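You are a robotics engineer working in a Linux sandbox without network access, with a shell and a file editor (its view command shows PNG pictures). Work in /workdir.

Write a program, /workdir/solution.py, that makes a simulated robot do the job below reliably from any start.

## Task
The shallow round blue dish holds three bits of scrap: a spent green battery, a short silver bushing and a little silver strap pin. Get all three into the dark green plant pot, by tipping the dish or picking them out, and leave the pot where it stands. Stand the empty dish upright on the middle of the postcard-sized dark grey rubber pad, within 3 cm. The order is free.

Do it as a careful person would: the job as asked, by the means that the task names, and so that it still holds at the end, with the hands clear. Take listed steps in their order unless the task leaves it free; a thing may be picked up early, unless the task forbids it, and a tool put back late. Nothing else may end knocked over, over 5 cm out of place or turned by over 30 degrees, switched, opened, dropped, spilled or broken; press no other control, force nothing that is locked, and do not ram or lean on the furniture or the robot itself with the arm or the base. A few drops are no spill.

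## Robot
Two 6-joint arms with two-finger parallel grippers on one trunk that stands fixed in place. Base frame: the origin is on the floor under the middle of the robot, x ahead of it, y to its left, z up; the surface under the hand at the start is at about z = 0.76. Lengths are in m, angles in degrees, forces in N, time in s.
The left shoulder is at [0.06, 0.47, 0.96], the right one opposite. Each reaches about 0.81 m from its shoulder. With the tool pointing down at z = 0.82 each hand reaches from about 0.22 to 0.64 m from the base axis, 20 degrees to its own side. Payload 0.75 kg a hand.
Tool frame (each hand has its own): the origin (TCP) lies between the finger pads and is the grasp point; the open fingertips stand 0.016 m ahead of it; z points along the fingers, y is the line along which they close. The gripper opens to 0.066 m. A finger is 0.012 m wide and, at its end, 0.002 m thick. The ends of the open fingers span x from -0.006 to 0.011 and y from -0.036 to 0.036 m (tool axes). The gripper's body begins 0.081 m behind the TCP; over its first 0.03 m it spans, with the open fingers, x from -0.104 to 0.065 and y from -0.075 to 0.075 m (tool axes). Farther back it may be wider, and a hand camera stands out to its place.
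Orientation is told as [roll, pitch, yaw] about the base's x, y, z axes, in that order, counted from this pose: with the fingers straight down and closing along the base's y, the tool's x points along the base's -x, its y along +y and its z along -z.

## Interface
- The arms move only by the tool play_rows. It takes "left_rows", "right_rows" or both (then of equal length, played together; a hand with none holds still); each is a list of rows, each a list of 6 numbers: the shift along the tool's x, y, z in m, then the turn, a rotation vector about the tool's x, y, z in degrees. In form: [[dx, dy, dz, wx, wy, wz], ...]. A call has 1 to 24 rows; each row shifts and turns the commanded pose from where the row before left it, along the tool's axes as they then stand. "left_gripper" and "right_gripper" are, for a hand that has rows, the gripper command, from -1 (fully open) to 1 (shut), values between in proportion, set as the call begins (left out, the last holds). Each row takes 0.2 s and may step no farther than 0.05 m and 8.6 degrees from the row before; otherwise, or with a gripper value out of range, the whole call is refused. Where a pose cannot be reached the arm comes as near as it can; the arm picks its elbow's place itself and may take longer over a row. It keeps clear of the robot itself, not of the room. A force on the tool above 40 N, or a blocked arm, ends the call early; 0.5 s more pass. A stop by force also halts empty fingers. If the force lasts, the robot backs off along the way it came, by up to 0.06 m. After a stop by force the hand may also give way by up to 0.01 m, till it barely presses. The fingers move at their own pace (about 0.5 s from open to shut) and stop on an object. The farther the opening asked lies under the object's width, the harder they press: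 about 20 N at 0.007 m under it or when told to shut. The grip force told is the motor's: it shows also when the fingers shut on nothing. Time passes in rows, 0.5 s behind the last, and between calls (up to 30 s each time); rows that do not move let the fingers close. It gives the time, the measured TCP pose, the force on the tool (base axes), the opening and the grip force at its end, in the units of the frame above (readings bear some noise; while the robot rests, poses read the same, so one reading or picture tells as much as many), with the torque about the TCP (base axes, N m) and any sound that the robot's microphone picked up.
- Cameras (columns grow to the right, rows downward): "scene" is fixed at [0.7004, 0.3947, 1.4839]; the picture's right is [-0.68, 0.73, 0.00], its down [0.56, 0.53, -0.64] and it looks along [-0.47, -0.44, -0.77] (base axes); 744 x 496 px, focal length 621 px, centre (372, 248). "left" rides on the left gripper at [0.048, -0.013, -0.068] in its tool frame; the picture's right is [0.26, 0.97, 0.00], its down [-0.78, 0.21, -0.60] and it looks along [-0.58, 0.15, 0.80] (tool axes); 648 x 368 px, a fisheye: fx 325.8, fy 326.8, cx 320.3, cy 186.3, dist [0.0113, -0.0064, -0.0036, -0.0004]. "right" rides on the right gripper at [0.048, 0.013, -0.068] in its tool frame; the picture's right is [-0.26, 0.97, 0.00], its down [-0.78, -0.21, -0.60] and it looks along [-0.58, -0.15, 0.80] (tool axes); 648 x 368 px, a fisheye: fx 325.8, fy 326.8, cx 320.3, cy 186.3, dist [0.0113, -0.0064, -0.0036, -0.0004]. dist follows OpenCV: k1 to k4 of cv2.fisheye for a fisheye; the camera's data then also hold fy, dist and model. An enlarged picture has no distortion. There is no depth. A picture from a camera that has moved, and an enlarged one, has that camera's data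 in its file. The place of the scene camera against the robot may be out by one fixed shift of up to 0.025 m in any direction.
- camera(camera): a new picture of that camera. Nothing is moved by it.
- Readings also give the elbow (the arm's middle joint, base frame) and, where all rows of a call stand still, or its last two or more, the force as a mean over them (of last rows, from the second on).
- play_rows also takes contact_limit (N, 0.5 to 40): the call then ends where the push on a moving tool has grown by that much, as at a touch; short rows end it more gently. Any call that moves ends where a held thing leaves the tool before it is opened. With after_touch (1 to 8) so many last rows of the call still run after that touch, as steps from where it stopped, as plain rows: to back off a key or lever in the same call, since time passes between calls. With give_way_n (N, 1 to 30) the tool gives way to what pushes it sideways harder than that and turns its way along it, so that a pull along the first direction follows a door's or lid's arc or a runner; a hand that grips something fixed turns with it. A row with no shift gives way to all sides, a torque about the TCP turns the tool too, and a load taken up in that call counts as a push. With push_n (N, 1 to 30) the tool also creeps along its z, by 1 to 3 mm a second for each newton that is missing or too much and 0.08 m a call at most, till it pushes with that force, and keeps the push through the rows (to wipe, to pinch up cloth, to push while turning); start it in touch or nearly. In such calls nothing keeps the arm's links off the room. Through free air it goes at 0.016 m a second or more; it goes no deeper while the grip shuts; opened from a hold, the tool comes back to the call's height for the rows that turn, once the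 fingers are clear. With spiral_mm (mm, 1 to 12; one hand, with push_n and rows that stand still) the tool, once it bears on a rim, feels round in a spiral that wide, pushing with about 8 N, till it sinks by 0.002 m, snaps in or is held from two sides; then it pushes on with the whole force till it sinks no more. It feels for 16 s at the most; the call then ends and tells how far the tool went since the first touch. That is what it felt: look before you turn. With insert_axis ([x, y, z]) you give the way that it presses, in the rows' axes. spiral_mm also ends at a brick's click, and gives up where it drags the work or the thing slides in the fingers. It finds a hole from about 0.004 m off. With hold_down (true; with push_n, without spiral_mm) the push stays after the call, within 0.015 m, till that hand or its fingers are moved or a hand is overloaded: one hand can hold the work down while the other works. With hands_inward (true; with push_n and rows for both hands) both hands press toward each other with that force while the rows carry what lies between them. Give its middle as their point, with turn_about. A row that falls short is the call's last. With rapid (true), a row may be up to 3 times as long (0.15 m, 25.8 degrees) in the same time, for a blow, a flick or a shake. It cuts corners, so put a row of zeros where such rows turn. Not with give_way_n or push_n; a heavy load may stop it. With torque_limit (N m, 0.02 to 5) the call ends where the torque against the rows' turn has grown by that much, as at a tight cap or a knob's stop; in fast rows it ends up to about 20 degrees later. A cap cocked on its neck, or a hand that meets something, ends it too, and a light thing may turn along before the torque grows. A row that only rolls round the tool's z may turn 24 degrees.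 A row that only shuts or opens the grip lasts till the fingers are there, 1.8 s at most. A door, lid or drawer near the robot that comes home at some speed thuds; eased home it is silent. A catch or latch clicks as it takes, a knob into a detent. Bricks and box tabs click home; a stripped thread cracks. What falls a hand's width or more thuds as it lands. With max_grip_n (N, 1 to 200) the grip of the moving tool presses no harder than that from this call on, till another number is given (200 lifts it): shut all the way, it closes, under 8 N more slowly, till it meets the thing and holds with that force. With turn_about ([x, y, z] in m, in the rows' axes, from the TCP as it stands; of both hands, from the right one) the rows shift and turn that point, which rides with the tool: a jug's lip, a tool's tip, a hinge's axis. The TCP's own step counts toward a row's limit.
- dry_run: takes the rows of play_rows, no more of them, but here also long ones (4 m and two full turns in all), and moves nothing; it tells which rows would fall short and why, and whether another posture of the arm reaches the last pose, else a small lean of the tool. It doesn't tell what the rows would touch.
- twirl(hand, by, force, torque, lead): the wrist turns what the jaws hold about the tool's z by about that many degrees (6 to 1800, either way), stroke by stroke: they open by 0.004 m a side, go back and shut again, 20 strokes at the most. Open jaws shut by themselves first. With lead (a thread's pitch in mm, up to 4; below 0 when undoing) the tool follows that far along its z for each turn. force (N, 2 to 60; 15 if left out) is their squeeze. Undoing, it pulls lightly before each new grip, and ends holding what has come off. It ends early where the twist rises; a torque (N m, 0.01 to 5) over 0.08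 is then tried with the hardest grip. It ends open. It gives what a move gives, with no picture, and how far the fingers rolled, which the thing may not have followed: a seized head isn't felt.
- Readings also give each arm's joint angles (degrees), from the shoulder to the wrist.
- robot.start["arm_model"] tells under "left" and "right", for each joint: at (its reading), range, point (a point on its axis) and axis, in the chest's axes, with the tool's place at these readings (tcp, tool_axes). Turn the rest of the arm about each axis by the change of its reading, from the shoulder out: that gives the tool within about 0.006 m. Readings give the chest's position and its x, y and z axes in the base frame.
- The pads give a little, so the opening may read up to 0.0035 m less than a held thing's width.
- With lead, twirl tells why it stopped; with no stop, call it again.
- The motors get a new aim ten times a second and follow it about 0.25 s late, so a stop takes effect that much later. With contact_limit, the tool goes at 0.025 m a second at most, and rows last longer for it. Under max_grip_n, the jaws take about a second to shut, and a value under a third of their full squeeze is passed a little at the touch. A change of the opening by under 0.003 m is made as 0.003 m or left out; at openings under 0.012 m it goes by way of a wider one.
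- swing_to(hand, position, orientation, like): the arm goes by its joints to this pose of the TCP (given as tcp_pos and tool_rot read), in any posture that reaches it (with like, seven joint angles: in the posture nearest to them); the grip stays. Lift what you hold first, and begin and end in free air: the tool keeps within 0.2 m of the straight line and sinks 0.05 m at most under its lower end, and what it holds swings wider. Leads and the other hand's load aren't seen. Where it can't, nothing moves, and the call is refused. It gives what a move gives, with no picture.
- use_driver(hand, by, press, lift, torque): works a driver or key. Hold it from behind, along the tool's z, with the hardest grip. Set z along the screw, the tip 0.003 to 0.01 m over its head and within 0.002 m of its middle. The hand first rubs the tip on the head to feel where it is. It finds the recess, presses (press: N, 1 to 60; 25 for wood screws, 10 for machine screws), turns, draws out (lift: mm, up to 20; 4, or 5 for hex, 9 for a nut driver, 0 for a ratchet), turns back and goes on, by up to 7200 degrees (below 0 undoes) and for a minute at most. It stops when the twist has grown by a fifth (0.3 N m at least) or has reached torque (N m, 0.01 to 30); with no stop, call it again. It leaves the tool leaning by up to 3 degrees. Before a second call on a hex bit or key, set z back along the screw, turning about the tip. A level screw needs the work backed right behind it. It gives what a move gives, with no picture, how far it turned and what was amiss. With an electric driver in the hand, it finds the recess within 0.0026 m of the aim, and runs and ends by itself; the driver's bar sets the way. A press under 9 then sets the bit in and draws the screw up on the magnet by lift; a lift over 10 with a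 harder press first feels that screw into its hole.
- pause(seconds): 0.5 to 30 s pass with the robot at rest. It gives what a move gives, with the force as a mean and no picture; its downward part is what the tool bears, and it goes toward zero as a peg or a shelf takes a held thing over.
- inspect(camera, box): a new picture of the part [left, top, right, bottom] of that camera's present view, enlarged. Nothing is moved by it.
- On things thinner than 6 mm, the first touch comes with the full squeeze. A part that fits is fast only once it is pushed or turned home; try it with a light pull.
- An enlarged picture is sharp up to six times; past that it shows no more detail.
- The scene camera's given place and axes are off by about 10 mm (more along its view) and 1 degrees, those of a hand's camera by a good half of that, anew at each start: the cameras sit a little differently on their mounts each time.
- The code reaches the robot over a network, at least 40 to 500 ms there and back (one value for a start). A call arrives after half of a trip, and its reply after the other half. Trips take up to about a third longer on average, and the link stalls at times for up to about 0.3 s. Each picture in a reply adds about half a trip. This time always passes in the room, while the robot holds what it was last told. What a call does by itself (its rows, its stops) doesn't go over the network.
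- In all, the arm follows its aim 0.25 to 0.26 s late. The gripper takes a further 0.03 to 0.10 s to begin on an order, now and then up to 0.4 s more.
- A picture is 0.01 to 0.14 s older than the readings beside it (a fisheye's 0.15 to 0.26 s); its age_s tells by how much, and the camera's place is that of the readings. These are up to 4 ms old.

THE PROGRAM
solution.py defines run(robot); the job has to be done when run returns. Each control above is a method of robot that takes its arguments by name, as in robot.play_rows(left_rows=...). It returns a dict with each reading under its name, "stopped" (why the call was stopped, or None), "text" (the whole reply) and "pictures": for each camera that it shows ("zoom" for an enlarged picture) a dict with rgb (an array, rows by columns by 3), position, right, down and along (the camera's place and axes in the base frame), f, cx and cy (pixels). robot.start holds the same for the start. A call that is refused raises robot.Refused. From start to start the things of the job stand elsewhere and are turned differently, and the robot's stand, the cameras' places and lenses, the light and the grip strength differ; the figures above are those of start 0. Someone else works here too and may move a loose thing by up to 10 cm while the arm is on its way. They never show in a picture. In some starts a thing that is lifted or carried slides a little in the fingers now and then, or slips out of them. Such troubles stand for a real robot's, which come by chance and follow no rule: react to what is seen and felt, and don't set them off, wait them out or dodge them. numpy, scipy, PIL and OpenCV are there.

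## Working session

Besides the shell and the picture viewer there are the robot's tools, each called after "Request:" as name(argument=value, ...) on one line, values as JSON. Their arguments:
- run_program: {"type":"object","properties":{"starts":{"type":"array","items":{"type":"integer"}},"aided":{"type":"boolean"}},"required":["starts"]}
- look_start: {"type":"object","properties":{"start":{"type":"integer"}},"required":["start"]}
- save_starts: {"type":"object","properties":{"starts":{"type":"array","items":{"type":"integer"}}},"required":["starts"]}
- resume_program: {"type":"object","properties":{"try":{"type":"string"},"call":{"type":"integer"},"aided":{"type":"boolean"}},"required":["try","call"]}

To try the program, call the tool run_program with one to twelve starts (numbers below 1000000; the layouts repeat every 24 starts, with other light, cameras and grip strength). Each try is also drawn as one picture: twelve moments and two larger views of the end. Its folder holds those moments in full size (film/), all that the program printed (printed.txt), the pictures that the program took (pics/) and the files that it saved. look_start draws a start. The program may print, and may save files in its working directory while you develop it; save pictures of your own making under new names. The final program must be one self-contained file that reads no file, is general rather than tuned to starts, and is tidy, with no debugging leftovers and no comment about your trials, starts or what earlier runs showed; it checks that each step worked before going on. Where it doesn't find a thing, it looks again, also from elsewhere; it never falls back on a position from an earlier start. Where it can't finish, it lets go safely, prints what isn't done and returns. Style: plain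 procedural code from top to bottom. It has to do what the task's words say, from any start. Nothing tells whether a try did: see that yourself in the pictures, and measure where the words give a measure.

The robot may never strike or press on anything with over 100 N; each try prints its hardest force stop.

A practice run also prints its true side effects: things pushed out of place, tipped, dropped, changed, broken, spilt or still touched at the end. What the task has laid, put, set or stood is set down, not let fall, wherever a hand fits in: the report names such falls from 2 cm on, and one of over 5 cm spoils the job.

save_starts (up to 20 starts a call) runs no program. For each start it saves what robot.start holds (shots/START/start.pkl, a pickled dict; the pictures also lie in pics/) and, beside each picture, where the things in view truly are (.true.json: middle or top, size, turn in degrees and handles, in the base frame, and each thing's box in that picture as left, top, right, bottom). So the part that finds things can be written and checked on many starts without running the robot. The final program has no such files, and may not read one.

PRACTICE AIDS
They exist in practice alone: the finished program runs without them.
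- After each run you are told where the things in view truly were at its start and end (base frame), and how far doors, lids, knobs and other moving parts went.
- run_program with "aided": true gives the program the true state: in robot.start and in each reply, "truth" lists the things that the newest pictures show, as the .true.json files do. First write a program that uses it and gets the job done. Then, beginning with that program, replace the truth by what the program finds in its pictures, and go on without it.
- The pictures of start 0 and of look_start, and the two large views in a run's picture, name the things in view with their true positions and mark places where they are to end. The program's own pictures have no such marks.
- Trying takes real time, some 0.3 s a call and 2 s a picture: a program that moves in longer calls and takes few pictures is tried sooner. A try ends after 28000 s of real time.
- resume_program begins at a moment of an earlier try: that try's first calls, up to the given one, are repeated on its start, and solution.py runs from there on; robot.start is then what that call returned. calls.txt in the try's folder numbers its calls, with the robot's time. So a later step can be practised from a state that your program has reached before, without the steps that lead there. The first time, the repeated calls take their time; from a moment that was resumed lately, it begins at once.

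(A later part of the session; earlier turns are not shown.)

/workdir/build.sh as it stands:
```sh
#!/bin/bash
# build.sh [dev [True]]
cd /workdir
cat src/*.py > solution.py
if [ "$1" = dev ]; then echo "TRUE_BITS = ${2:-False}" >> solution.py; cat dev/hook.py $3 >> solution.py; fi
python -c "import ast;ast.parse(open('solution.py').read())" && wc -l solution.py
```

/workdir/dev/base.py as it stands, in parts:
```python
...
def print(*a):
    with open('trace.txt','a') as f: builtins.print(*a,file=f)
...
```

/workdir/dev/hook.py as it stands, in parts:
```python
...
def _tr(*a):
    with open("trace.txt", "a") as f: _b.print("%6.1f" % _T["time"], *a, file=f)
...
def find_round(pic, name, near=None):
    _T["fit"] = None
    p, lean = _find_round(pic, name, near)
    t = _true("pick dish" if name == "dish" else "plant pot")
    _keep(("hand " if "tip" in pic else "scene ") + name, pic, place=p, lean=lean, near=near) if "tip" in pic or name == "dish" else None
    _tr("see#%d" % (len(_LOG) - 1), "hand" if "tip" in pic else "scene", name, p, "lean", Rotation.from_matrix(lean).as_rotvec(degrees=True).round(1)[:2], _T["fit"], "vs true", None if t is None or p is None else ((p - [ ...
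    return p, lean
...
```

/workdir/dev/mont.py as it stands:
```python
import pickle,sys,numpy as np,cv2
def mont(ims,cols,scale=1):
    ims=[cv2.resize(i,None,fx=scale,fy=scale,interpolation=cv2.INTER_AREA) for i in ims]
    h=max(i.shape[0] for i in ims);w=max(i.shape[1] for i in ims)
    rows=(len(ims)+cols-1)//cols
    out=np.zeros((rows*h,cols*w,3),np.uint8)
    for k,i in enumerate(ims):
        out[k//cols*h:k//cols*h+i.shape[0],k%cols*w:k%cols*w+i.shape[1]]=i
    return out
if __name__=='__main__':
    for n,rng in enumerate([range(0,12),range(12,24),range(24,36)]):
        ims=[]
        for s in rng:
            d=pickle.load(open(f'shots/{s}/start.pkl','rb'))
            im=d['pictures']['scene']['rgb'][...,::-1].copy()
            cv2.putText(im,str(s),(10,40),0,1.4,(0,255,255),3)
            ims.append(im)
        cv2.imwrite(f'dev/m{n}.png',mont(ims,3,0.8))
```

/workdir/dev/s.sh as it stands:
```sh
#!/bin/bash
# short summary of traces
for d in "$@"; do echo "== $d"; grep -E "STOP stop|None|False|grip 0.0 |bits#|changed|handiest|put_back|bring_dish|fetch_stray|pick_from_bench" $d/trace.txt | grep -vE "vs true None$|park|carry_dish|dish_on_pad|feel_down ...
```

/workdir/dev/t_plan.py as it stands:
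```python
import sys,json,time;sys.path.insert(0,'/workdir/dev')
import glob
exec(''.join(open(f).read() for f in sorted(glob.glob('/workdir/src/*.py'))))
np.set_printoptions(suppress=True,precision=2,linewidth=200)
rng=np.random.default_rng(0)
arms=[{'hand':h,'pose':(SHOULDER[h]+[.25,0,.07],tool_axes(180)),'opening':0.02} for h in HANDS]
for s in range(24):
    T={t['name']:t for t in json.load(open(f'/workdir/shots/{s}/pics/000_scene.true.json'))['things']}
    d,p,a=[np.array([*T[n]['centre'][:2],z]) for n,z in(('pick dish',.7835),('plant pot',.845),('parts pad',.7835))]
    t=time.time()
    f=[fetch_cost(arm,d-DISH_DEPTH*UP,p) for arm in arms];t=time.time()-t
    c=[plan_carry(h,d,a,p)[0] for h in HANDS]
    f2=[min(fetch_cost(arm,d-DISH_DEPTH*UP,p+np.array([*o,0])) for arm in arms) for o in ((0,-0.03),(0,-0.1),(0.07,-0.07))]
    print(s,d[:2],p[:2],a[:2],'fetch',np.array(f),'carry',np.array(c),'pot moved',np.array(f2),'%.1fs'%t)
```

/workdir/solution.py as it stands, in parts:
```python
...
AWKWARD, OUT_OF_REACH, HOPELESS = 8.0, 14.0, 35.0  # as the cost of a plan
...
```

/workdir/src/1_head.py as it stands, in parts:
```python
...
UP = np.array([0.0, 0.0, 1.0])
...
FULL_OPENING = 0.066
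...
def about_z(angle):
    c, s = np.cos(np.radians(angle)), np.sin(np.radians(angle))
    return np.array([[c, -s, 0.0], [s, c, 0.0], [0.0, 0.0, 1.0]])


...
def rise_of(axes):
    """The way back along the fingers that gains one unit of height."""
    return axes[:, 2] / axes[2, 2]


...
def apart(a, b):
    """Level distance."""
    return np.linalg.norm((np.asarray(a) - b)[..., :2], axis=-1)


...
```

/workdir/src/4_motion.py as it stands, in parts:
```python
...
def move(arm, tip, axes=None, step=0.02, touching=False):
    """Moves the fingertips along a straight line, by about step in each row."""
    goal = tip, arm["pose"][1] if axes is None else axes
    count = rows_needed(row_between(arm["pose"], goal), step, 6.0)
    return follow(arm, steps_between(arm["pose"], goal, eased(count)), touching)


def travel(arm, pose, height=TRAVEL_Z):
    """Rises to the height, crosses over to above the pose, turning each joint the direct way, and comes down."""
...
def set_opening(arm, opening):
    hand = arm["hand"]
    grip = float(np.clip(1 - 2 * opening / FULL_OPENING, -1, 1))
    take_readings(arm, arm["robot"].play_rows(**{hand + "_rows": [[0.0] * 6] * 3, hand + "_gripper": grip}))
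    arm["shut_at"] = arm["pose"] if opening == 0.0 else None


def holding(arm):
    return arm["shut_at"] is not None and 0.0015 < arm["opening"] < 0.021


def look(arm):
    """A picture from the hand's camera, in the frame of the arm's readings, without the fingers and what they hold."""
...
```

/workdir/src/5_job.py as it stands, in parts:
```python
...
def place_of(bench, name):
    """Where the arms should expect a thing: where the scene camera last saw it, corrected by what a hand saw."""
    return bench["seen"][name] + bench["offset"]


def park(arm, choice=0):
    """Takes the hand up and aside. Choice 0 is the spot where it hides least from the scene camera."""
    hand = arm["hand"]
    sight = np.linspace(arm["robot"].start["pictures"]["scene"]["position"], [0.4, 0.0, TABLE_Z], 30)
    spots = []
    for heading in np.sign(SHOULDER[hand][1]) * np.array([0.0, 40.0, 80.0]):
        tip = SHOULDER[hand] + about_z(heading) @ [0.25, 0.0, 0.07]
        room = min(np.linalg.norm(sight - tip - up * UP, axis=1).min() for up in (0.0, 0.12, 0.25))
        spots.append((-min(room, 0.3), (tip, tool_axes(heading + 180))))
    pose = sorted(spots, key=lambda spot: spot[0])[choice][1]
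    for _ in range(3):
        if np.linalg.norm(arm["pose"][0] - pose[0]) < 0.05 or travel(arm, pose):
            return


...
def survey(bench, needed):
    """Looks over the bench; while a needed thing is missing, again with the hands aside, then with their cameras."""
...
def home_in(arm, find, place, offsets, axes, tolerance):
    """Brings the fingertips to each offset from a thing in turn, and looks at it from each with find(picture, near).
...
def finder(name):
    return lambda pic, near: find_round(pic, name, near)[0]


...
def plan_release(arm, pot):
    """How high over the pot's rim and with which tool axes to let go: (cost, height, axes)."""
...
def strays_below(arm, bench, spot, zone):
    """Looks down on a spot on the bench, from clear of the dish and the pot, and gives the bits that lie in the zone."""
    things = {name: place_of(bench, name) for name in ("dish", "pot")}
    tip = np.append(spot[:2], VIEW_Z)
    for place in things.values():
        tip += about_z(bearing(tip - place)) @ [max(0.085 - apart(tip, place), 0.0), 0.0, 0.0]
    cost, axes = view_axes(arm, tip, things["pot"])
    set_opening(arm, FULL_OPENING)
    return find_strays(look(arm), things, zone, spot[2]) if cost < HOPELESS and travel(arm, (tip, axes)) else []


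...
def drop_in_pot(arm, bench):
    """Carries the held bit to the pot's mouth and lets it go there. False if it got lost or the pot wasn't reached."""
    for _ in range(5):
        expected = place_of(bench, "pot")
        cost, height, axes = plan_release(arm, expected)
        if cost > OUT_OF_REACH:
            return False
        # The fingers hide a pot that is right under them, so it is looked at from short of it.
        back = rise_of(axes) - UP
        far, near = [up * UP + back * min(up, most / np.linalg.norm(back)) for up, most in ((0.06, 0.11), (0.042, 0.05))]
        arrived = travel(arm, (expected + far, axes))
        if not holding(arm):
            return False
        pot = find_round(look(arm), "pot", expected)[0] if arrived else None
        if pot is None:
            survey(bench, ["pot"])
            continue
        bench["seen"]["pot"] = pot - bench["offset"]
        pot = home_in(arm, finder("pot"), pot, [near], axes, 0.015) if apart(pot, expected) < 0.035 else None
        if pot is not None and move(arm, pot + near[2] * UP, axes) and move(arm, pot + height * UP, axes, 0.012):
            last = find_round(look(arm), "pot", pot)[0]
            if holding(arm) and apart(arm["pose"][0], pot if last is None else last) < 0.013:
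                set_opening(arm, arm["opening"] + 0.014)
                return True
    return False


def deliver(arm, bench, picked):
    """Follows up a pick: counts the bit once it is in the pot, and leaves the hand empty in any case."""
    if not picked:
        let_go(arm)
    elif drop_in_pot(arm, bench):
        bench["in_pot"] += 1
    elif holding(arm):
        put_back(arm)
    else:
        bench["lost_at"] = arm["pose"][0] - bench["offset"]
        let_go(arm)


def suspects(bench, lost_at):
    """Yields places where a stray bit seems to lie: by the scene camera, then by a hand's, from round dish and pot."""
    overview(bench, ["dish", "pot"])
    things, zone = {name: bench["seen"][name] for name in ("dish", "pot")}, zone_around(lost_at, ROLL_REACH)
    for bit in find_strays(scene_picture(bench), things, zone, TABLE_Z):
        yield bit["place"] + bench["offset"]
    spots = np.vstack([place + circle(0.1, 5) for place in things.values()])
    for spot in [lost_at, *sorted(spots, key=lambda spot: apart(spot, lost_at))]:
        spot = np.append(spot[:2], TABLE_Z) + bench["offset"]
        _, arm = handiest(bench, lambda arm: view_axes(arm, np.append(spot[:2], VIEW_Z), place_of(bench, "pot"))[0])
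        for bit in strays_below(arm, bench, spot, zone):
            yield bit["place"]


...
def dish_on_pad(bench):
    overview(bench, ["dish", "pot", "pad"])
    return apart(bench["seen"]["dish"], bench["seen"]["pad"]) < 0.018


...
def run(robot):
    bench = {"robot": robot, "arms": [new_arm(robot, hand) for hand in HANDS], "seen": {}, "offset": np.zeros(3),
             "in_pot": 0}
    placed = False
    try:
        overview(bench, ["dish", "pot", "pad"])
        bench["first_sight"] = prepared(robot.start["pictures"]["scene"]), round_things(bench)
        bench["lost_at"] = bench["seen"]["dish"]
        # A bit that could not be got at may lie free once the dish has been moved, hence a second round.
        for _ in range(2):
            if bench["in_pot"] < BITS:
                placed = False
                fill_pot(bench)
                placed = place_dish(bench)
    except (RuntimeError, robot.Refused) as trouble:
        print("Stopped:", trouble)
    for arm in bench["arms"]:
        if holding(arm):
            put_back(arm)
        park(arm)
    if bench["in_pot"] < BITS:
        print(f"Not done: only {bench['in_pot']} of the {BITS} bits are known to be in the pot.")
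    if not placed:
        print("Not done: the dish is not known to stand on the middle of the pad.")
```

```bash
cd /workdir && python - <<'E'
p='src/5_job.py'; s=open(p).read()
s=s.replace('''{name: place_of(bench, name) for name in ("dish", "pot")}''','''dish_and_pot(bench, bench["offset"])''')
s=s.replace('''{name: bench["seen"][name] for name in ("dish", "pot")}''','''dish_and_pot(bench)''')
s=s.replace('''round_things(bench)''','''dish_and_pot(bench)''')
s=s.replace('''def park(arm, choice=0):''','''def dish_and_pot(bench, offset=0.0):
    return {name: bench["seen"][name] + offset for name in ("dish", "pot")}


def park(arm, choice=0):''')
open(p,'w').write(s)
E
./build.sh dev False && python dev/t_plan.py 2>&1 | tail -26
```

```text
1204 solution.py
0 [0.5  0.18] [ 0.47 -0.1 ] [0.29 0.08] fetch [   1.11 2812.16] carry [   0.13 1031.84] pot moved [1.36 5.57 9.11] 1.2s
1 [0.5  0.18] [ 0.5  -0.03] [0.3  0.03] fetch [   0.83 2812.22] carry [   0.13 1032.63] pot moved [0.97 1.68 2.74] 1.3s
2 [0.45 0.08] [ 0.45 -0.06] [0.29 0.07] fetch [0.85 7.01] carry [0.12 1.07] pot moved [0.97 1.77 2.46] 1.3s
3 [0.5  0.18] [ 0.41 -0.09] [0.32 0.19] fetch [   0.83 2812.15] carry [   0.13 1031.84] pot moved [1.02 1.9  2.45] 1.2s
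4 [0.45 0.03] [ 0.36 -0.12] [0.3  0.03] fetch [1.02 2.77] carry [ 0.12 16.25] pot moved [1.22 1.78 1.79] 1.3s
5 [0.45 0.13] [ 0.42 -0.14] [0.28 0.  ] fetch [ 1.16 76.33] carry [0.12 5.36] pot moved [ 1.51  7.72 24.06] 1.2s
6 [0.5  0.18] [ 0.45 -0.1 ] [0.32 0.17] fetch [   1.03 2812.16] carry [   0.13 1031.84] pot moved [1.29 4.32 6.22] 1.2s
7 [0.5  0.18] [0.49 0.01] [ 0.37 -0.03] fetch [   0.68 2852.14] carry [   0.6 1218.2] pot moved [0.74 1.15 1.47] 1.3s
8 [0.45 0.03] [ 0.44 -0.14] [ 0.3  -0.11] fetch [1.48 1.86] carry [0.12 4.18] pot moved [1.79 1.78 1.79] 1.2s
9 [0.45 0.13] [ 0.46 -0.12] [0.3  0.06] fetch [ 1.26 76.34] carry [0.15 0.76] pot moved [ 1.78 23.48 76.34] 1.2s
10 [0.45 0.03] [ 0.46 -0.09] [ 0.31 -0.17] fetch [1.21 3.65] carry [1.39 3.92] pot moved [1.38 1.79 1.8 ] 1.2s
11 [0.45 0.08] [ 0.39 -0.11] [0.33 0.1 ] fetch [0.87 4.6 ] carry [0.12 0.38] pot moved [1.05 2.46 3.06] 1.2s
12 [0.5  0.18] [ 0.51 -0.07] [0.34 0.2 ] fetch [   1.15 2812.18] carry [   0.13 1031.84] pot moved [ 1.44  5.42 18.51] 1.3s
13 [0.45 0.13] [ 0.4  -0.15] [0.29 0.02] fetch [ 1.27 76.33] carry [0.13 0.89] pot moved [ 1.69 23.4  52.07] 1.8s
14 [0.45 0.13] [ 0.45 -0.08] [ 0.32 -0.02] fetch [ 0.93 76.34] carry [0.09 1.09] pot moved [1.15 2.7  4.25] 2.0s
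15 [0.45 0.13] [ 0.4  -0.05] [0.31 0.19] fetch [ 0.65 76.34] carry [ 0.15 11.82] pot moved [0.75 1.16 1.26] 1.9s
16 [0.45 0.13] [ 0.44 -0.07] [0.31 0.01] fetch [ 0.83 76.34] carry [0.11 4.6 ] pot moved [0.93 1.72 2.27] 2.1s
17 [0.45 0.03] [ 0.45 -0.08] [ 0.29 -0.14] fetch [1.13 4.98] carry [1.75 3.14] pot moved [1.28 1.79 1.8 ] 2.3s
18 [0.5  0.18] [ 0.46 -0.06] [0.32 0.02] fetch [   0.83 2812.16] carry [   0.12 1031.84] pot moved [1.03 1.86 2.8 ] 1.3s
19 [0.45 0.03] [ 0.47 -0.15] [ 0.31 -0.13] fetch [1.96 1.79] carry [0.06 3.88] pot moved [1.79 1.79 1.8 ] 1.8s
20 [0.5  0.18] [ 0.49 -0.05] [0.3 0. ] fetch [   0.92 2812.18] carry [   0.11 1031.84] pot moved [1.03 2.06 3.77] 2.0s
21 [0.45 0.03] [ 0.4  -0.09] [0.29 0.06] fetch [1.   7.82] carry [0.19 8.1 ] pot moved [1.11 1.78 1.79] 1.4s
22 [0.5  0.18] [ 0.5  -0.11] [ 0.32 -0.01] fetch [   1.35 2812.16] carry [   0.09 1031.84] pot moved [  1.92  34.76 227.2 ] 1.7s
23 [0.45 0.03] [ 0.44 -0.16] [ 0.31 -0.03] fetch [1.66 1.79] carry [0.06 4.61] pot moved [1.79 1.78 1.79] 1.8s
```

```bash
cd /workdir && cat > dev/h_mix.py <<'E'

_M = {"n": {}}
def _once(key, which=0):
    _M["n"][key] = _M["n"].get(key, -1) + 1
    return _M["n"][key] == which
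def _shove(size=None):
    return about_z(_M["rng"].uniform(0, 360)) @ [size or _M["rng"].uniform(0.04, 0.1), 0, 0]
_run2 = run
def run(robot):
    _M["rng"] = np.random.default_rng(int(robot.start["pictures"]["scene"]["rgb"].sum()))
    _M["mode"] = MODE
    _run2(robot)
_dp = drop_in_pot
def drop_in_pot(arm, bench):
    if "putback" in _M["mode"] and _once("pb", 1):
        _tr("HOOK refuse drop"); travel(arm, (place_of(bench, "pot") + 0.07 * UP, plan_release(arm, place_of(bench, "pot"))[2])); return False
    if "pot" in _M["mode"]:
        d = _shove(); bench["seen"]["pot"] = bench["seen"]["pot"] + d; _tr("HOOK pot off", d)
    return _dp(arm, bench)
_fc = fetch_cost
def fetch_cost(arm, place, pot):
    if "bring" in _M["mode"] and _M["n"].get("fc", -1) < 1:
        _once("fc"); return 50.0
    return _fc(arm, place, pot)
_vd = view_dish
def view_dish(arm, bench):
    if "dish" in _M["mode"] and _M["rng"].uniform() < 0.5:
        d = _shove(); bench["seen"]["dish"] = bench["seen"]["dish"] + d; _tr("HOOK dish off", d)
    return _vd(arm, bench)
_pd = pick_from_dish
def pick_from_dish(arm, dish, bit, axes):
    if "dish" in _M["mode"] and _once("pd", 1):
        d = _shove(_M["rng"].uniform(0.02, 0.07)); _tr("HOOK pick off", d); return _pd(arm, dish + d, {**bit, "place": bit["place"] + d}, axes)
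    return _pd(arm, dish, bit, axes)
_cd = carry_dish
def carry_dish(bench, goal):
    if "pad" in _M["mode"] and _once("cd"):
        d = _shove(_M["rng"].uniform(0.03, 0.07)); d[0] = abs(d[0]); _tr("HOOK pad off", d); goal = goal + d
    return _cd(bench, goal)
_f2 = follow
def follow(arm, poses, touching=False):
    if "slip" in _M["mode"] and holding(arm) and arm["opening"] < 0.005 and apart(poses[0][0], poses[-1][0]) > 0.08 and _once("slip"):
        _f2(arm, poses[:int(len(poses) * _M["rng"].uniform(0.3, 0.8))]); _tr("HOOK slip")
        set_opening(arm, 0.02); move(arm, arm["pose"][0] + 0.005 * UP); set_opening(arm, 0.0); return False
    return _f2(arm, poses, touching)
E
(echo 'MODE = ("putback", "bring", "slip")'; cat dev/h_mix.py) > dev/h_tmp.py; ./build.sh dev False dev/h_tmp.py
```

```text
1250 solution.py
```

Request:
run_program(starts=[34,35,36,37], aided=true)

```text
start 34: the program ran to its end; ended at 424 s after 187 calls; force stops 0; side effects: none; picture: runs/016_start34/film.png
truly, at the start (base frame, m): aa battery middle [0.462, 0.03, 0.774], turned -90.0 degrees; plant pot middle [0.458, -0.089, 0.803], turned -116.0 degrees; tuner bushing middle [0.434, 0.014, 0.775], turned -90.0 degrees; strap pin middle [0.434, 0.046, 0.772], turned -90.0 degrees; pick dish middle [0.45, 0.03, 0.772], turned -90.0 degrees; parts pad middle [0.312, -0.17, 0.761], turned 103.0 degrees; sanding block middle [0.57, -0.18, 0.773], turned -20.0 degrees; cross screwdriver middle [0.55, -0.41, 0.775], turned -82.0 degrees; buffing cloth middle [0.603, 0.228, 0.763], its own corners [[0.496, 0.325, 0.763], [0.504, 0.128, 0.763], [0.703, 0.135, 0.763], [0.695, 0.332, 0.763]], 100% lying open; flat screwdriver middle [0.605, -0.41, 0.775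], turned -86.0 degrees
truly, at the end (base frame, m): aa battery middle [0.453, -0.085, 0.771], turned -118.0 degrees; plant pot middle [0.46, -0.089, 0.803], turned -117.0 degrees; pick dish middle [0.316, -0.168, 0.774], turned -42.0 degrees; parts pad middle [0.312, -0.17, 0.761], turned 103.0 degrees; guitar pick middle [0.531, 0.458, 0.761], turned 60.0 degrees; cross screwdriver middle [0.55, -0.41, 0.775], turned -82.0 degrees; flat screwdriver middle [0.605, -0.41, 0.775], turned -86.0 degrees

start 35: the program ran to its end; ended at 330 s after 139 calls; force stops 0; side effects: none; picture: runs/016_start35/film.png
truly, at the start (base frame, m): aa battery middle [0.462, 0.08, 0.774], turned -90.0 degrees; plant pot middle [0.388, -0.112, 0.803], turned -155.0 degrees; tuner bushing middle [0.434, 0.064, 0.775], turned -90.0 degrees; strap pin middle [0.434, 0.096, 0.772], turned -90.0 degrees; pick dish middle [0.45, 0.08, 0.772], turned -90.0 degrees; parts pad middle [0.332, 0.104, 0.761], turned 83.0 degrees; buffing cloth middle [0.603, 0.278, 0.763], its own corners [[0.496, 0.374, 0.763], [0.504, 0.178, 0.763], [0.703, 0.185, 0.763], [0.695, 0.382, 0.763]], 100% lying open; sanding block middle [0.57, -0.13, 0.773], turned -20.0 degrees
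truly, at the end (base frame, m): aa battery middle [0.392, -0.128, 0.789], turned -84.0 degrees; plant pot middle [0.388, -0.114, 0.803], turned -155.0 degrees; pick dish middle [0.353, 0.102, 0.774], turned -115.0 degrees; parts pad middle [0.332, 0.104, 0.761], turned 83.0 degrees; guitar pick middle [0.531, 0.508, 0.761], turned 60.0 degrees; cross screwdriver middle [0.55, -0.36, 0.775], turned -82.0 degrees; guitar pick middle [0.56, 0.578, 0.761], turned 10.0 degrees; guitar pick middle [0.533, 0.634, 0.761], turned -40.0 degrees; flat screwdriver middle [0.605, -0.36, 0.775], turned -86.0 degrees; guitar pick middle [0.548, 0.691, 0.761], turned -90.0 degrees; guitar jack plug middle [0.63, 0.628, 0.767], turned 177.0 degrees

start 36: the program ran to its end; ended at 348 s after 163 calls; force stops 0; side effects: none; picture: runs/016_start36/film.png
truly, at the start (base frame, m): aa battery middle [0.512, 0.18, 0.774], turned -90.0 degrees; plant pot middle [0.508, -0.071, 0.803], turned -127.0 degrees; tuner bushing middle [0.484, 0.164, 0.775], turned -90.0 degrees; strap pin middle [0.484, 0.196, 0.772], turned -90.0 degrees; pick dish middle [0.5, 0.18, 0.772], turned -90.0 degrees; parts pad middle [0.344, 0.201, 0.761], turned -64.0 degrees; buffing cloth middle [0.653, 0.378, 0.763], its own corners [[0.546, 0.474, 0.763], [0.554, 0.278, 0.763], [0.753, 0.285, 0.763], [0.745, 0.482, 0.763]], 100% lying open; guitar pick middle [0.581, 0.608, 0.761], turned 60.0 degrees
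truly, at the end (base frame, m): aa battery middle [0.499, -0.092, 0.789], turned 89.0 degrees; plant pot middle [0.508, -0.076, 0.803], turned -127.0 degrees; pick dish middle [0.346, 0.203, 0.774], turned -96.0 degrees; parts pad middle [0.344, 0.201, 0.761], turned -64.0 degrees
truly, parts that move: polisher switch turns from -24 (shut) to 24 (open) degrees: -24 at the start, -24 to -24 on the way, -24 at the end

start 37: the program ran to its end; ended at 371 s after 165 calls; force stops 0; side effects: none; picture: runs/016_start37/film.png
truly, at the start (base frame, m): aa battery middle [0.462, 0.13, 0.774], turned -90.0 degrees; plant pot middle [0.404, -0.155, 0.803], turned 179.0 degrees; tuner bushing middle [0.434, 0.114, 0.775], turned -90.0 degrees; strap pin middle [0.434, 0.146, 0.772], turned -90.0 degrees; pick dish middle [0.45, 0.13, 0.772], turned -90.0 degrees; parts pad middle [0.286, 0.016, 0.761], turned 151.0 degrees; sanding block middle [0.57, -0.08, 0.773], turned -20.0 degrees; buffing cloth middle [0.603, 0.328, 0.763], its own corners [[0.496, 0.425, 0.763], [0.504, 0.228, 0.763], [0.703, 0.235, 0.763], [0.695, 0.432, 0.763]], 100% lying open; cross screwdriver middle [0.55, -0.31, 0.775], turned -82.0 degrees; flat screwdriver middle [0.605, -0.31, 0.775], turned -86.0 degrees; guitar pick middle [0.531, 0.558, 0.761], turned 60.0 degrees; rosewood blank middle [0.67, 0.05, 0.763], turned -87.0 degrees
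truly, at the end (base frame, m): aa battery middle [0.418, -0.174, 0.789], turned 135.0 degrees; plant pot middle [0.404, -0.156, 0.803], turned 179.0 degrees; tuner bushing middle [0.382, -0.155, 0.769], turned -121.0 degrees; pick dish middle [0.29, 0.012, 0.774], turned -111.0 degrees; parts pad middle [0.286, 0.016, 0.761], turned 150.0 degrees; cross screwdriver middle [0.55, -0.31, 0.775], turned -82.0 degrees; buffing cloth middle [0.603, 0.328, 0.763], its own corners [[0.496, 0.425, 0.763], [0.504, 0.228, 0.763], [0.703, 0.235, 0.763], [0.695, 0.432, 0.763]], 100% lying open; flat screwdriver middle [0.605, -0.31, 0.775], turned -86.0 degrees
```

```bash
cd /workdir && sed -i 's/bench\["seen"\]\["pad"\]) < 0.018/bench["seen"]["pad"]) < 0.015/' src/5_job.py && (echo 'MODE = ("pot", "dish", "pad")'; cat dev/h_mix.py) > dev/h_tmp.py; ./build.sh dev False dev/h_tmp.py; dev/s.sh runs/016_start3*
```

```text
1250 solution.py
== runs/016_start34
 11.1 handiest -> (50.0, 'left')| 67.2 w0.0046| 79.1 w0.0| 92.9 bring_dish_in -> None| 92.9 handiest -> (0.59, 'right')| 117.5 b14[0.54, 0.4]| 146.3 w0.0113| 148.6 STOP  4 (right hand): the held thing left the tool| 148.6 drop_in_pot -> False| 152.8 handiest -> (0.46, 'right')| 161.3 b19[0.58, 0.49]| 179.6 w0.013| 206.8 put_back -> None| 206.8 handiest -> (0.46, 'right')| 215.7 b24[0.58, 0.41]| 233.0 w0.013| 249.8 handiest -> (0.43, 'right')| 259.3 b32[0.54, 0.41, 0.08]| 278.1 w0.0114| 294.7 handiest -> (0.43, 'right')| 304.3 b41[0.38, 0.03]| 323.2 w0.0104| 340.2 handiest -> (0.43, 'right')| 350.2 b49[0.05]| 398.4 w0.0043|
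== runs/016_start35
 12.1 handiest -> (50.0, 'left')| 72.6 w0.0032| 82.9 w0.0| 94.6 bring_dish_in -> None| 107.7 b10[0.56, 0.41]| 133.5 w0.0128| 159.6 b18[0.54, 0.53, 0.03]| 186.1 w0.0086| 212.7 put_back -> None| 221.2 b23[0.51, 0.34, 0.03]| 238.4 w0.0084| 266.2 b31[0.41, 0.02]| 294.5 w0.0104| 320.0 b39[0.06]|
== runs/016_start36
 9.7 handiest -> (50.0, 'left')| 62.8 w0.004| 70.8 w0.0| 82.1 bring_dish_in -> None| 94.6 b10[0.55, 0.32]| 119.2 w0.013| 143.7 b19[0.49, 0.47, 0.02]| 157.6 w0.0105| 183.7 put_back -> None| 192.2 b24[0.48, 0.37, 0.02]| 207.8 w0.0107| 233.3 b32[0.47, 0.02]| 257.9 w0.0084| 284.2 b41[0.02]| 329.1 w0.0034|
== runs/016_start37
 10.7 handiest -> (50.0, 'left')| 68.5 w0.0043| 77.5 w0.0| 88.5 bring_dish_in -> None| 101.5 b9[0.49, 0.22]| 115.5 w0.0097| 141.6 b17[0.22]| 166.0 w0.0129| 191.4 put_back -> None| 199.8 b22[0.27, 0.02]| 224.8 w0.0062| 250.7 b30[0.03]| 274.3 w0.0129| 300.3 b38[0.01]| 349.8 w0.0043|
```

Request:
run_program(starts=[38,39,22,23,13,17], aided=true)

```text
start 38: the program ran to its end; ended at 359 s after 157 calls; force stops 0; side effects: none; picture: runs/017_start38/film.png
truly, at the start (base frame, m): aa battery middle [0.462, 0.13, 0.774], turned -90.0 degrees; plant pot middle [0.447, -0.084, 0.803], turned -37.0 degrees; tuner bushing middle [0.434, 0.114, 0.775], turned -90.0 degrees; strap pin middle [0.434, 0.146, 0.772], turned -90.0 degrees; pick dish middle [0.45, 0.13, 0.772], turned -90.0 degrees; parts pad middle [0.32, -0.019, 0.761], turned -78.0 degrees; buffing cloth middle [0.603, 0.328, 0.763], its own corners [[0.496, 0.424, 0.763], [0.504, 0.228, 0.763], [0.703, 0.235, 0.763], [0.695, 0.432, 0.763]], 100% lying open; sanding block middle [0.57, -0.08, 0.773], turned -20.0 degrees; cross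 screwdriver middle [0.55, -0.31, 0.775], turned -82.0 degrees
truly, at the end (base frame, m): plant pot middle [0.446, -0.086, 0.803], turned -37.0 degrees; pick dish middle [0.323, -0.027, 0.774], turned -111.0 degrees; parts pad middle [0.32, -0.019, 0.761], turned -78.0 degrees; cross screwdriver middle [0.55, -0.31, 0.775], turned -82.0 degrees; buffing cloth middle [0.603, 0.328, 0.763], its own corners [[0.496, 0.424, 0.763], [0.504, 0.228, 0.763], [0.703, 0.235, 0.763], [0.695, 0.432, 0.763]], 100% lying open; flat screwdriver middle [0.605, -0.31, 0.775], turned -86.0 degrees
truly, parts that move: amp tone knob turns from 0 (shut) to 300 (open) degrees: 150 at the start, 150 to 150 on the way, 150 at the end; amp volume knob turns from 0 (shut) to 300 (open) degrees: 0 at the start, 0 to 0 on the way, 0 at the end

start 39: the program ran to its end; ended at 272 s after 143 calls; force stops 0; side effects: none; picture: runs/017_start39/film.png
truly, at the start (base frame, m): aa battery middle [0.462, 0.13, 0.774], turned -90.0 degrees; plant pot middle [0.401, -0.05, 0.803], turned 175.0 degrees; tuner bushing middle [0.434, 0.114, 0.775], turned -90.0 degrees; strap pin middle [0.434, 0.146, 0.772], turned -90.0 degrees; pick dish middle [0.45, 0.13, 0.772], turned -90.0 degrees; parts pad middle [0.311, 0.192, 0.761], turned 179.0 degrees; sanding block middle [0.57, -0.08, 0.773], turned -20.0 degrees; cross screwdriver middle [0.55, -0.31, 0.775], turned -82.0 degrees; rosewood blank middle [0.67, 0.05, 0.763], turned -87.0 degrees; flat screwdriver middle [0.605, -0.31, 0.775], turned -86.0 degrees
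truly, at the end (base frame, m): aa battery middle [0.391, -0.051, 0.771], turned -90.0 degrees; plant pot middle [0.402, -0.051, 0.803], turned 175.0 degrees; tuner bushing middle [0.406, -0.071, 0.769], turned 77.0 degrees; pick dish middle [0.311, 0.196, 0.774], turned -118.0 degrees; parts pad middle [0.311, 0.192, 0.761], turned 179.0 degrees; cross screwdriver middle [0.55, -0.31, 0.775], turned -82.0 degrees; flat screwdriver middle [0.605, -0.31, 0.775], turned -86.0 degrees

start 22: the program ran to its end; ended at 334 s after 143 calls; force stops 0; side effects: none; picture: runs/017_start22/film.png
truly, at the start (base frame, m): aa battery middle [0.512, 0.18, 0.774], turned -90.0 degrees; plant pot middle [0.496, -0.108, 0.803], turned 6.0 degrees; tuner bushing middle [0.484, 0.164, 0.775], turned -90.0 degrees; strap pin middle [0.484, 0.196, 0.772], turned -90.0 degrees; pick dish middle [0.5, 0.18, 0.772], turned -90.0 degrees; parts pad middle [0.323, -0.008, 0.761], turned 170.0 degrees; sanding block middle [0.62, -0.03, 0.773], turned -20.0 degrees; cross screwdriver middle [0.6, -0.26, 0.775], turned -82.0 degrees; flat screwdriver middle [0.655, -0.26, 0.775], turned -86.0 degrees; buffing cloth middle [0.653, 0.378, 0.763], its own corners [[0.546, 0.475, 0.763], [0.554, 0.278, 0.763], [0.753, 0.285, 0.763], [0.745, 0.482, 0.763]], 100% lying open
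truly, at the end (base frame, m): aa battery middle [0.496, -0.112, 0.771], turned 119.0 degrees; plant pot middle [0.499, -0.115, 0.803], turned 7.0 degrees; strap pin middle [0.485, -0.121, 0.77], turned 11.0 degrees; pick dish middle [0.329, -0.009, 0.774], turned -112.0 degrees; parts pad middle [0.323, -0.008, 0.761], turned 170.0 degrees; buffing cloth middle [0.653, 0.378, 0.763], its own corners [[0.546, 0.475, 0.763], [0.554, 0.278, 0.763], [0.753, 0.285, 0.763], [0.745, 0.482, 0.763]], 100% lying open
truly, parts that move: polisher switch turns from -24 (shut) to 24 (open) degrees: -24 at the start, -24 to -24 on the way, -24 at the end

start 23: the program ran to its end; ended at 400 s after 193 calls; force stops 0; side effects: none; picture: runs/017_start23/film.png
truly, at the start (base frame, m): aa battery middle [0.462, 0.03, 0.774], turned -90.0 degrees; plant pot middle [0.436, -0.156, 0.803], turned -88.0 degrees; tuner bushing middle [0.434, 0.014, 0.775], turned -90.0 degrees; strap pin middle [0.434, 0.046, 0.772], turned -90.0 degrees; pick dish middle [0.45, 0.03, 0.772], turned -90.0 degrees; parts pad middle [0.306, -0.027, 0.761], turned 69.0 degrees; sanding block middle [0.57, -0.18, 0.773], turned -20.0 degrees; cross screwdriver middle [0.55, -0.41, 0.775], turned -82.0 degrees
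truly, at the end (base frame, m): plant pot middle [0.437, -0.156, 0.803], turned -88.0 degrees; pick dish middle [0.309, -0.027, 0.774], turned -111.0 degrees; parts pad middle [0.306, -0.027, 0.761], turned 69.0 degrees; cross screwdriver middle [0.55, -0.41, 0.775], turned -82.0 degrees; flat screwdriver middle [0.605, -0.41, 0.775], turned -86.0 degrees

start 13: the program ran to its end; ended at 385 s after 194 calls; force stops 0; side effects: none; picture: runs/017_start13/film.png
truly, at the start (base frame, m): aa battery middle [0.462, 0.13, 0.774], turned -90.0 degrees; plant pot middle [0.404, -0.155, 0.803], turned 179.0 degrees; tuner bushing middle [0.434, 0.114, 0.775], turned -90.0 degrees; strap pin middle [0.434, 0.146, 0.772], turned -90.0 degrees; pick dish middle [0.45, 0.13, 0.772], turned -90.0 degrees; parts pad middle [0.286, 0.016, 0.761], turned 151.0 degrees; buffing cloth middle [0.603, 0.328, 0.763], its own corners [[0.496, 0.425, 0.763], [0.504, 0.228, 0.763], [0.703, 0.235, 0.763], [0.695, 0.432, 0.763]], 100% lying open; sanding block middle [0.57, -0.08, 0.773], turned -20.0 degrees; rosewood blank middle [0.67, 0.05, 0.763], turned -87.0 degrees; cross screwdriver middle [0.55, -0.31, 0.775], turned -82.0 degrees
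truly, at the end (base frame, m): plant pot middle [0.403, -0.169, 0.803], turned -179.0 degrees; pick dish middle [0.289, 0.016, 0.774], turned -109.0 degrees; parts pad middle [0.286, 0.016, 0.761], turned 151.0 degrees; cross screwdriver middle [0.55, -0.31, 0.775], turned -82.0 degrees; buffing cloth middle [0.603, 0.328, 0.763], its own corners [[0.496, 0.425, 0.763], [0.504, 0.228, 0.763], [0.703, 0.235, 0.763], [0.695, 0.432, 0.763]], 100% lying open; flat screwdriver middle [0.605, -0.31, 0.775], turned -86.0 degrees

start 17: the program ran to its end; ended at 315 s after 166 calls; force stops 0; side effects: none; picture: runs/017_start17/film.png
truly, at the start (base frame, m): aa battery middle [0.462, 0.03, 0.774], turned -90.0 degrees; plant pot middle [0.45, -0.08, 0.803], turned -1.0 degrees; tuner bushing middle [0.434, 0.014, 0.775], turned -90.0 degrees; strap pin middle [0.434, 0.046, 0.772], turned -90.0 degrees; pick dish middle [0.45, 0.03, 0.772], turned -90.0 degrees; parts pad middle [0.292, -0.139, 0.761], turned 133.0 degrees; buffing cloth middle [0.603, 0.228, 0.763], its own corners [[0.496, 0.324, 0.763], [0.504, 0.128, 0.763], [0.703, 0.135, 0.763], [0.695, 0.332, 0.763]], 100% lying open; sanding block middle [0.57, -0.18, 0.773], turned -20.0 degrees
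truly, at the end (base frame, m): aa battery middle [0.441, -0.084, 0.771], turned -71.0 degrees; plant pot middle [0.451, -0.081, 0.803], turned -1.0 degrees; strap pin middle [0.449, -0.058, 0.77], turned -86.0 degrees; pick dish middle [0.291, -0.139, 0.774], turned -55.0 degrees; parts pad middle [0.292, -0.139, 0.761], turned 133.0 degrees; cross screwdriver middle [0.55, -0.41, 0.775], turned -82.0 degrees; flat screwdriver middle [0.605, -0.41, 0.775], turned -86.0 degrees
truly, parts that move: amp volume knob turns from 0 (shut) to 300 (open) degrees: 0 at the start, 0 to 0 on the way, 0 at the end; amp tone knob turns from 0 (shut) to 300 (open) degrees: 150 at the start, 150 to 150 on the way, 150 at the end
```

```bash
cd /workdir && cat dev/mv.py; python dev/mv.py runs/017_start13 runs/017_start22 runs/015_start29 runs/015_start32 runs/016_start36; grep -n "STOP" runs/01[5-7]*/trace.txt | cut -c1-150
```

```text
import sys,pickle,numpy as np
for d in sys.argv[1:]:
    L=pickle.load(open(d+'/log.pkl','rb'));last={};print('==',d)
    for i,e in enumerate(L):
        for t in e['truth'] or []:
            if t['name'] in('plant pot','pick dish','parts pad'):
                c=np.array(t['centre'])
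                if t['name'] in last and np.linalg.norm(c-last[t['name']][0])>0.0018: print('  ',t['name'],'moved',((c-last[t['name']][0])*1000).round(),'between #%d (%.0f s) and #%d (%.0f s)'%(*last[t['name']][1:],i,e['time']),e['tag'])
                last[t['name']]=(c,i,e['time'])
== runs/017_start13
   plant pot moved [ -1. -16.   0.] between #11 (54 s) and #12 (65 s) hand dish
   plant pot moved [0. 2. 0.] between #28 (131 s) and #29 (144 s) hand dish
   pick dish moved [-1.  3.  0.] between #35 (159 s) and #36 (213 s) hand dish
   pick dish moved [-120. -129.    2.] between #39 (226 s) and #40 (252 s) scene dish
   pick dish moved [-40.  11.   0.] between #63 (360 s) and #64 (384 s) scene dish
== runs/017_start22
   pick dish moved [-4. -1.  0.] between #5 (34 s) and #6 (46 s) hand pot
   plant pot moved [ 3. -7.  0.] between #9 (56 s) and #10 (70 s) hand dish
   pick dish moved [-172. -225.    2.] between #39 (237 s) and #40 (269 s) scene dish
   pick dish moved [ 6. 36.  0.] between #44 (305 s) and #45 (333 s) scene dish
== runs/015_start29
   plant pot moved [  3. -12.   0.] between #8 (55 s) and #9 (68 s) hand dish
   pick dish moved [-171. -126.    2.] between #55 (299 s) and #56 (329 s) scene dish
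== runs/015_start32
   pick dish moved [5. 0. 0.] between #5 (36 s) and #6 (48 s) hand pot
   plant pot moved [ 4. -8.  0.] between #8 (54 s) and #9 (65 s) hand dish
   pick dish moved [-151. -133.    2.] between #50 (277 s) and #51 (308 s) scene dish
== runs/016_start36
   pick dish moved [-37.   6.   0.] between #6 (59 s) and #7 (82 s) scene dish
   plant pot moved [ 0. -5.  0.] between #16 (133 s) and #17 (144 s) hand dish
   pick dish moved [-2.  2.  0.] between #21 (154 s) and #22 (192 s) hand dish
   pick dish moved [-114.   16.    2.] between #46 (325 s) and #47 (348 s) scene dish
runs/015_start27/trace.txt:246: 379.8 STOP stopped in row 5 (right hand): the force on the tool passed its limit at 40 N (the readings are from after 
runs/015_start27/trace.txt:247: 379.8   go r [0.314 0.197 0.811] err [-2.3 -2.5  7.9] deg [ 0.5 -0.4  0.5] q [ 67.  80.  12.   8.  58. 164.] st 0.603 
runs/015_start27/trace.txt:259: 393.6 STOP stopped in row 3 (right hand): the force on the tool passed its limit at 40 N (the readings are from after 
runs/015_start27/trace.txt:260: 393.6   go r [0.313 0.198 0.845] err [  0.1   1.4 -20.6] deg [ 1.1 -0.3 -0. ] q [ 67.  78.  16.   9.  54. 163.] st 0.6
runs/015_start27/trace.txt:262: 395.1 STOP stopped in row 3 (right hand): the force on the tool passed its limit at 40 N (the readings are from after 
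runs/015_start27/trace.txt:263: 395.1   go r [0.298 0.164 0.915] err [ 15.9  35.5 -82.2] deg [ 0.4 -0.2  0.1] q [ 67.  76.  18.   9.  53. 163.] st 0.5
runs/015_start27/trace.txt:264: 396.6 STOP stopped in row 3 (right hand): the force on the tool passed its limit at 40 N (the readings are from after 
runs/015_start27/trace.txt:265: 396.6   go r [0.299 0.165 0.915] err [ 13.2  33.9 -77.1] deg [0.6 0.1 0. ] q [ 67.  75.  20.   9.  52. 163.] st 0.597 
runs/015_start27/trace.txt:266: 398.1 STOP stopped in row 3 (right hand): the force on the tool passed its limit at 40 N (the readings are from after 
runs/015_start27/trace.txt:267: 398.1   go r [0.299 0.167 0.915] err [ 13.3  31.8 -66.2] deg [ 0.7 -0.4  0.1] q [ 67.  73.  21.   9.  52. 162.] st 0.5
runs/016_start34/trace.txt:116: 148.6 STOP stopped in row 4 (right hand): the held thing left the tool; the commanded pose is now the measured one
runs/016_start34/trace.txt:117: 148.6   go r [ 0.295 -0.032  0.915] err [  -1.     0.8 -116.6] deg [-0.3  0.1  0.1] q [ 60.  46.  77.   4.  52. 151.] 
```

```bash
cd /workdir && cat dev/v.py | head -30; for r in 012_start12 012_start14 012_start15 012_start19 017_start39 017_start17; do grep -B4 "drop_in_pot -> True" runs/$r/trace.txt | grep -o "see#[0-9]* hand pot" | tr '\n' ' '; echo $r; done
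```

```text
# v.py cols scale run:idx,idx|tag ...   draws the logged pictures with masks and fits
import sys,pickle,glob;sys.path.insert(0,'/workdir/dev')
from mont import mont
exec(''.join(open(f).read() for f in sorted(glob.glob('/workdir/src/*.py'))))
def load(run): return pickle.load(open(glob.glob('/workdir/runs/'+run+'/log.pkl')[0],'rb'))
def draw(e,label):
    pic=e['pic'];im=pic['rgb'][...,::-1].copy()
    cs,_=cv2.findContours((~e['usable']).astype(np.uint8),cv2.RETR_LIST,cv2.CHAIN_APPROX_NONE);cv2.drawContours(im,cs,-1,(255,0,255),1)
    if e.get('place') is not None and 'lean' in e:
        th=DISH if 'dish' in e['tag'] else POT;pv=pic.get('tip',np.zeros(3))
        for r,d in th['rings'][::2]:
            for u in project(pic,(circle(r,48)-d*UP+e['place']-pv)@e['lean'].T+pv):cv2.circle(im,tuple(np.clip(u,-99,999).round().astype(int)),1,(0,255,0),-1)
    if im.shape[0]>368: im=cv2.resize(im,None,fx=368/im.shape[0],fy=368/im.shape[0],interpolation=cv2.INTER_AREA)
    cv2.putText(im,label+' '+e['tag'],(5,22),0,0.7,(0,255,255),2);return im
if __name__=='__main__':
    ims=[]
    for a in sys.argv[3:]:
        run,sel=a.split(':');L=load(run)
        idx=[int(i) for i in sel.split(',')] if sel[0].isdigit() else [i for i,e in enumerate(L) if e['tag']==sel.replace('_',' ')]
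        ims+=[draw(L[i],run.split('start')[-1]+'#%d'%i) for i in idx]
    cv2.imwrite('/workdir/dev/a.png',mont(ims,int(sys.argv[1]),float(sys.argv[2])))
see#11 hand pot see#19 hand pot see#27 hand pot 012_start12
see#9 hand pot see#17 hand pot see#26 hand pot 012_start14
see#11 hand pot see#20 hand pot see#28 hand pot 012_start15
see#11 hand pot see#19 hand pot see#28 hand pot 012_start19
see#11 hand pot see#21 hand pot see#30 hand pot 017_start39
see#11 hand pot see#26 hand pot see#35 hand pot 017_start17
```

```bash
cd /workdir && python dev/v.py 3 0.75 012_start12:26,27 012_start14:26 012_start15:27,28 012_start19:28 017_start39:30 017_start17:34,35
```

```text
(no output)
```

View /workdir/dev/a.png

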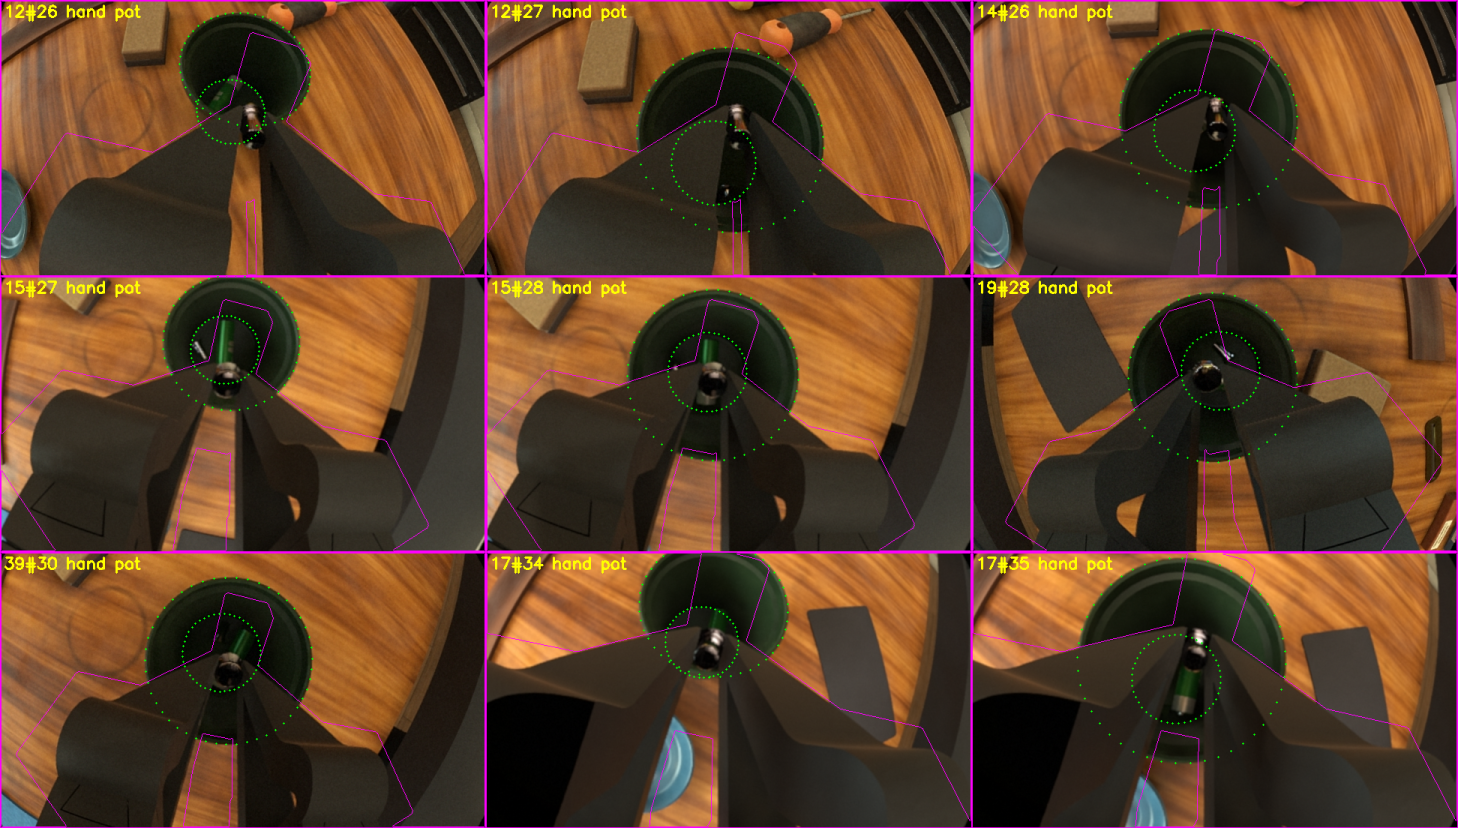

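```bash
cd /workdir && python - <<'E'
p='src/5_job.py'; s=open(p).read()
old=s[s.index('            last = find_round(look(arm), "pot", pot)[0]'):s.index('def deliver')]
new='''            if over_pot(arm, pot, 0.013) and holding(arm):
                set_opening(arm, arm["opening"] + 0.014)
                set_opening(arm, FULL_OPENING)
                return over_pot(arm, pot, 0.035)
    return False


'''
s=s.replace(old,new)
s=s.replace('''def drop_in_pot(arm, bench):''','''def over_pot(arm, pot, tolerance):
    """Whether a new picture shows the pot standing under the fingertips."""
    pot = find_round(look(arm), "pot", pot)[0]
    return pot is not None and apart(arm["pose"][0], pot) < tolerance


def drop_in_pot(arm, bench):''')
open(p,'w').write(s)
p='src/4_motion.py'; s=open(p).read()
open(p,'w').write(s)
E
grep -h -B2 "drop_in_pot -> True" runs/01[2-7]*/trace.txt | grep "hand pot" | sed -E 's/.*\] \(([0-9.]+), ([0-9.]+)\).*/\1 \2/' | sort -k2 -n | head -8;  grep -h -B2 "drop_in_pot -> True" runs/01[2-7]*/trace.txt | grep "hand pot" | sed -E 's/.*\] \(([0-9.]+), ([0-9.]+)\).*/\1 \2/' | sort -k1 -n | head -8; grep -h -B2 "drop_in_pot -> True" runs/01[2-7]*/trace.txt | grep -c "hand pot"; grep -h -B2 "drop_in_pot -> True" runs/01[2-7]*/trace.txt | grep -c "hand pot None"
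```

```text
0.6 0.82
0.53 0.95
0.62 0.96
0.31 0.97
0.38 0.98
0.47 0.98
0.49 0.98
0.51 0.98
0.31 0.97
0.33 1.0
0.36 1.0
0.38 0.98
0.38 1.0
0.38 1.0
0.4 1.0
0.4 1.0
104
0
```

```bash
cd /workdir && python - <<'E'
p='src/5_job.py'; s=open(p).read()
old=s[s.index('def over_pot'):s.index('def deliver')]
new='''def off_pot(arm, pot):
    """How far beside the pot's middle a new picture shows the fingertips, or None if it does not show the pot."""
    pot = find_round(look(arm), "pot", pot)[0]
    return None if pot is None else apart(arm["pose"][0], pot)


def drop_in_pot(arm, bench):
    """Carries the held bit to the pot's mouth and lets go. False if the bit got lost or the pot was not reached."""
    for attempt in range(5):
        expected = place_of(bench, "pot")
        cost, height, axes = plan_release(arm, expected)
        if cost > OUT_OF_REACH:
            return False
        # The fingers hide much of a pot that is right under them, so it is looked at from short of it.
        back = rise_of(axes) - UP
        far, near = [up * UP + back * min(up, most / np.linalg.norm(back))
                     for up, most in ((0.06, 0.11), (0.042, 0.05))]
        arrived = travel(arm, (expected + far, axes))
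        if not holding(arm):
            return False
        pot = find_round(look(arm), "pot", expected)[0] if arrived else None
        if pot is None:
            survey(bench, ["pot"])
            continue
        bench["seen"]["pot"] = pot - bench["offset"]
        pot = home_in(arm, finder("pot"), pot, [near], axes, 0.015) if apart(pot, expected) < 0.035 else None
        if pot is not None and move(arm, pot + near[2] * UP, axes) and move(arm, pot + height * UP, axes, 0.012):
            off = off_pot(arm, pot)
            if holding(arm) and (attempt > 1 if off is None else off < 0.013):
                set_opening(arm, arm["opening"] + 0.014)
                set_opening(arm, FULL_OPENING)
                off = off_pot(arm, pot)
                return off is not None and off < 0.035
    return False


'''
s=s.replace(old,new)
open(p,'w').write(s)
E
./build.sh; awk 'length>120{print FILENAME": "FNR": "length}' src/*.py
python - <<'E'
import ast,re
src=open('/workdir/solution.py').read();t=ast.parse(src)
names=[n.name for n in t.body if isinstance(n,ast.FunctionDef)]
for n in t.body:
    if isinstance(n,ast.Assign):
        for x in ast.walk(n.targets[0]):
            if isinstance(x,ast.Name):names.append(x.id)
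print([n for n in names if len(re.findall(r'\b'+n+r'\b',src))<2])
# unused locals
for f in ast.walk(t):
    if isinstance(f,ast.FunctionDef):
        st={x.id for x in ast.walk(f) if isinstance(x,ast.Name) and isinstance(x.ctx,ast.Store)}|{a.arg for a in f.args.args}
        ld={x.id for x in ast.walk(f) if isinstance(x,ast.Name) and isinstance(x.ctx,ast.Load)}
        if st-ld-{'_'}:print(f.name,st-ld-{'_'})
E
```

```text
1115 solution.py
src/2_vision.py: 68: 121
src/2_vision.py: 228: 126
src/3_bits.py: 32: 123
src/3_bits.py: 60: 121
src/3_bits.py: 79: 122
src/5_job.py: 145: 122
src/5_job.py: 194: 121
src/5_job.py: 348: 121
src/5_job.py: 414: 124
[]
```

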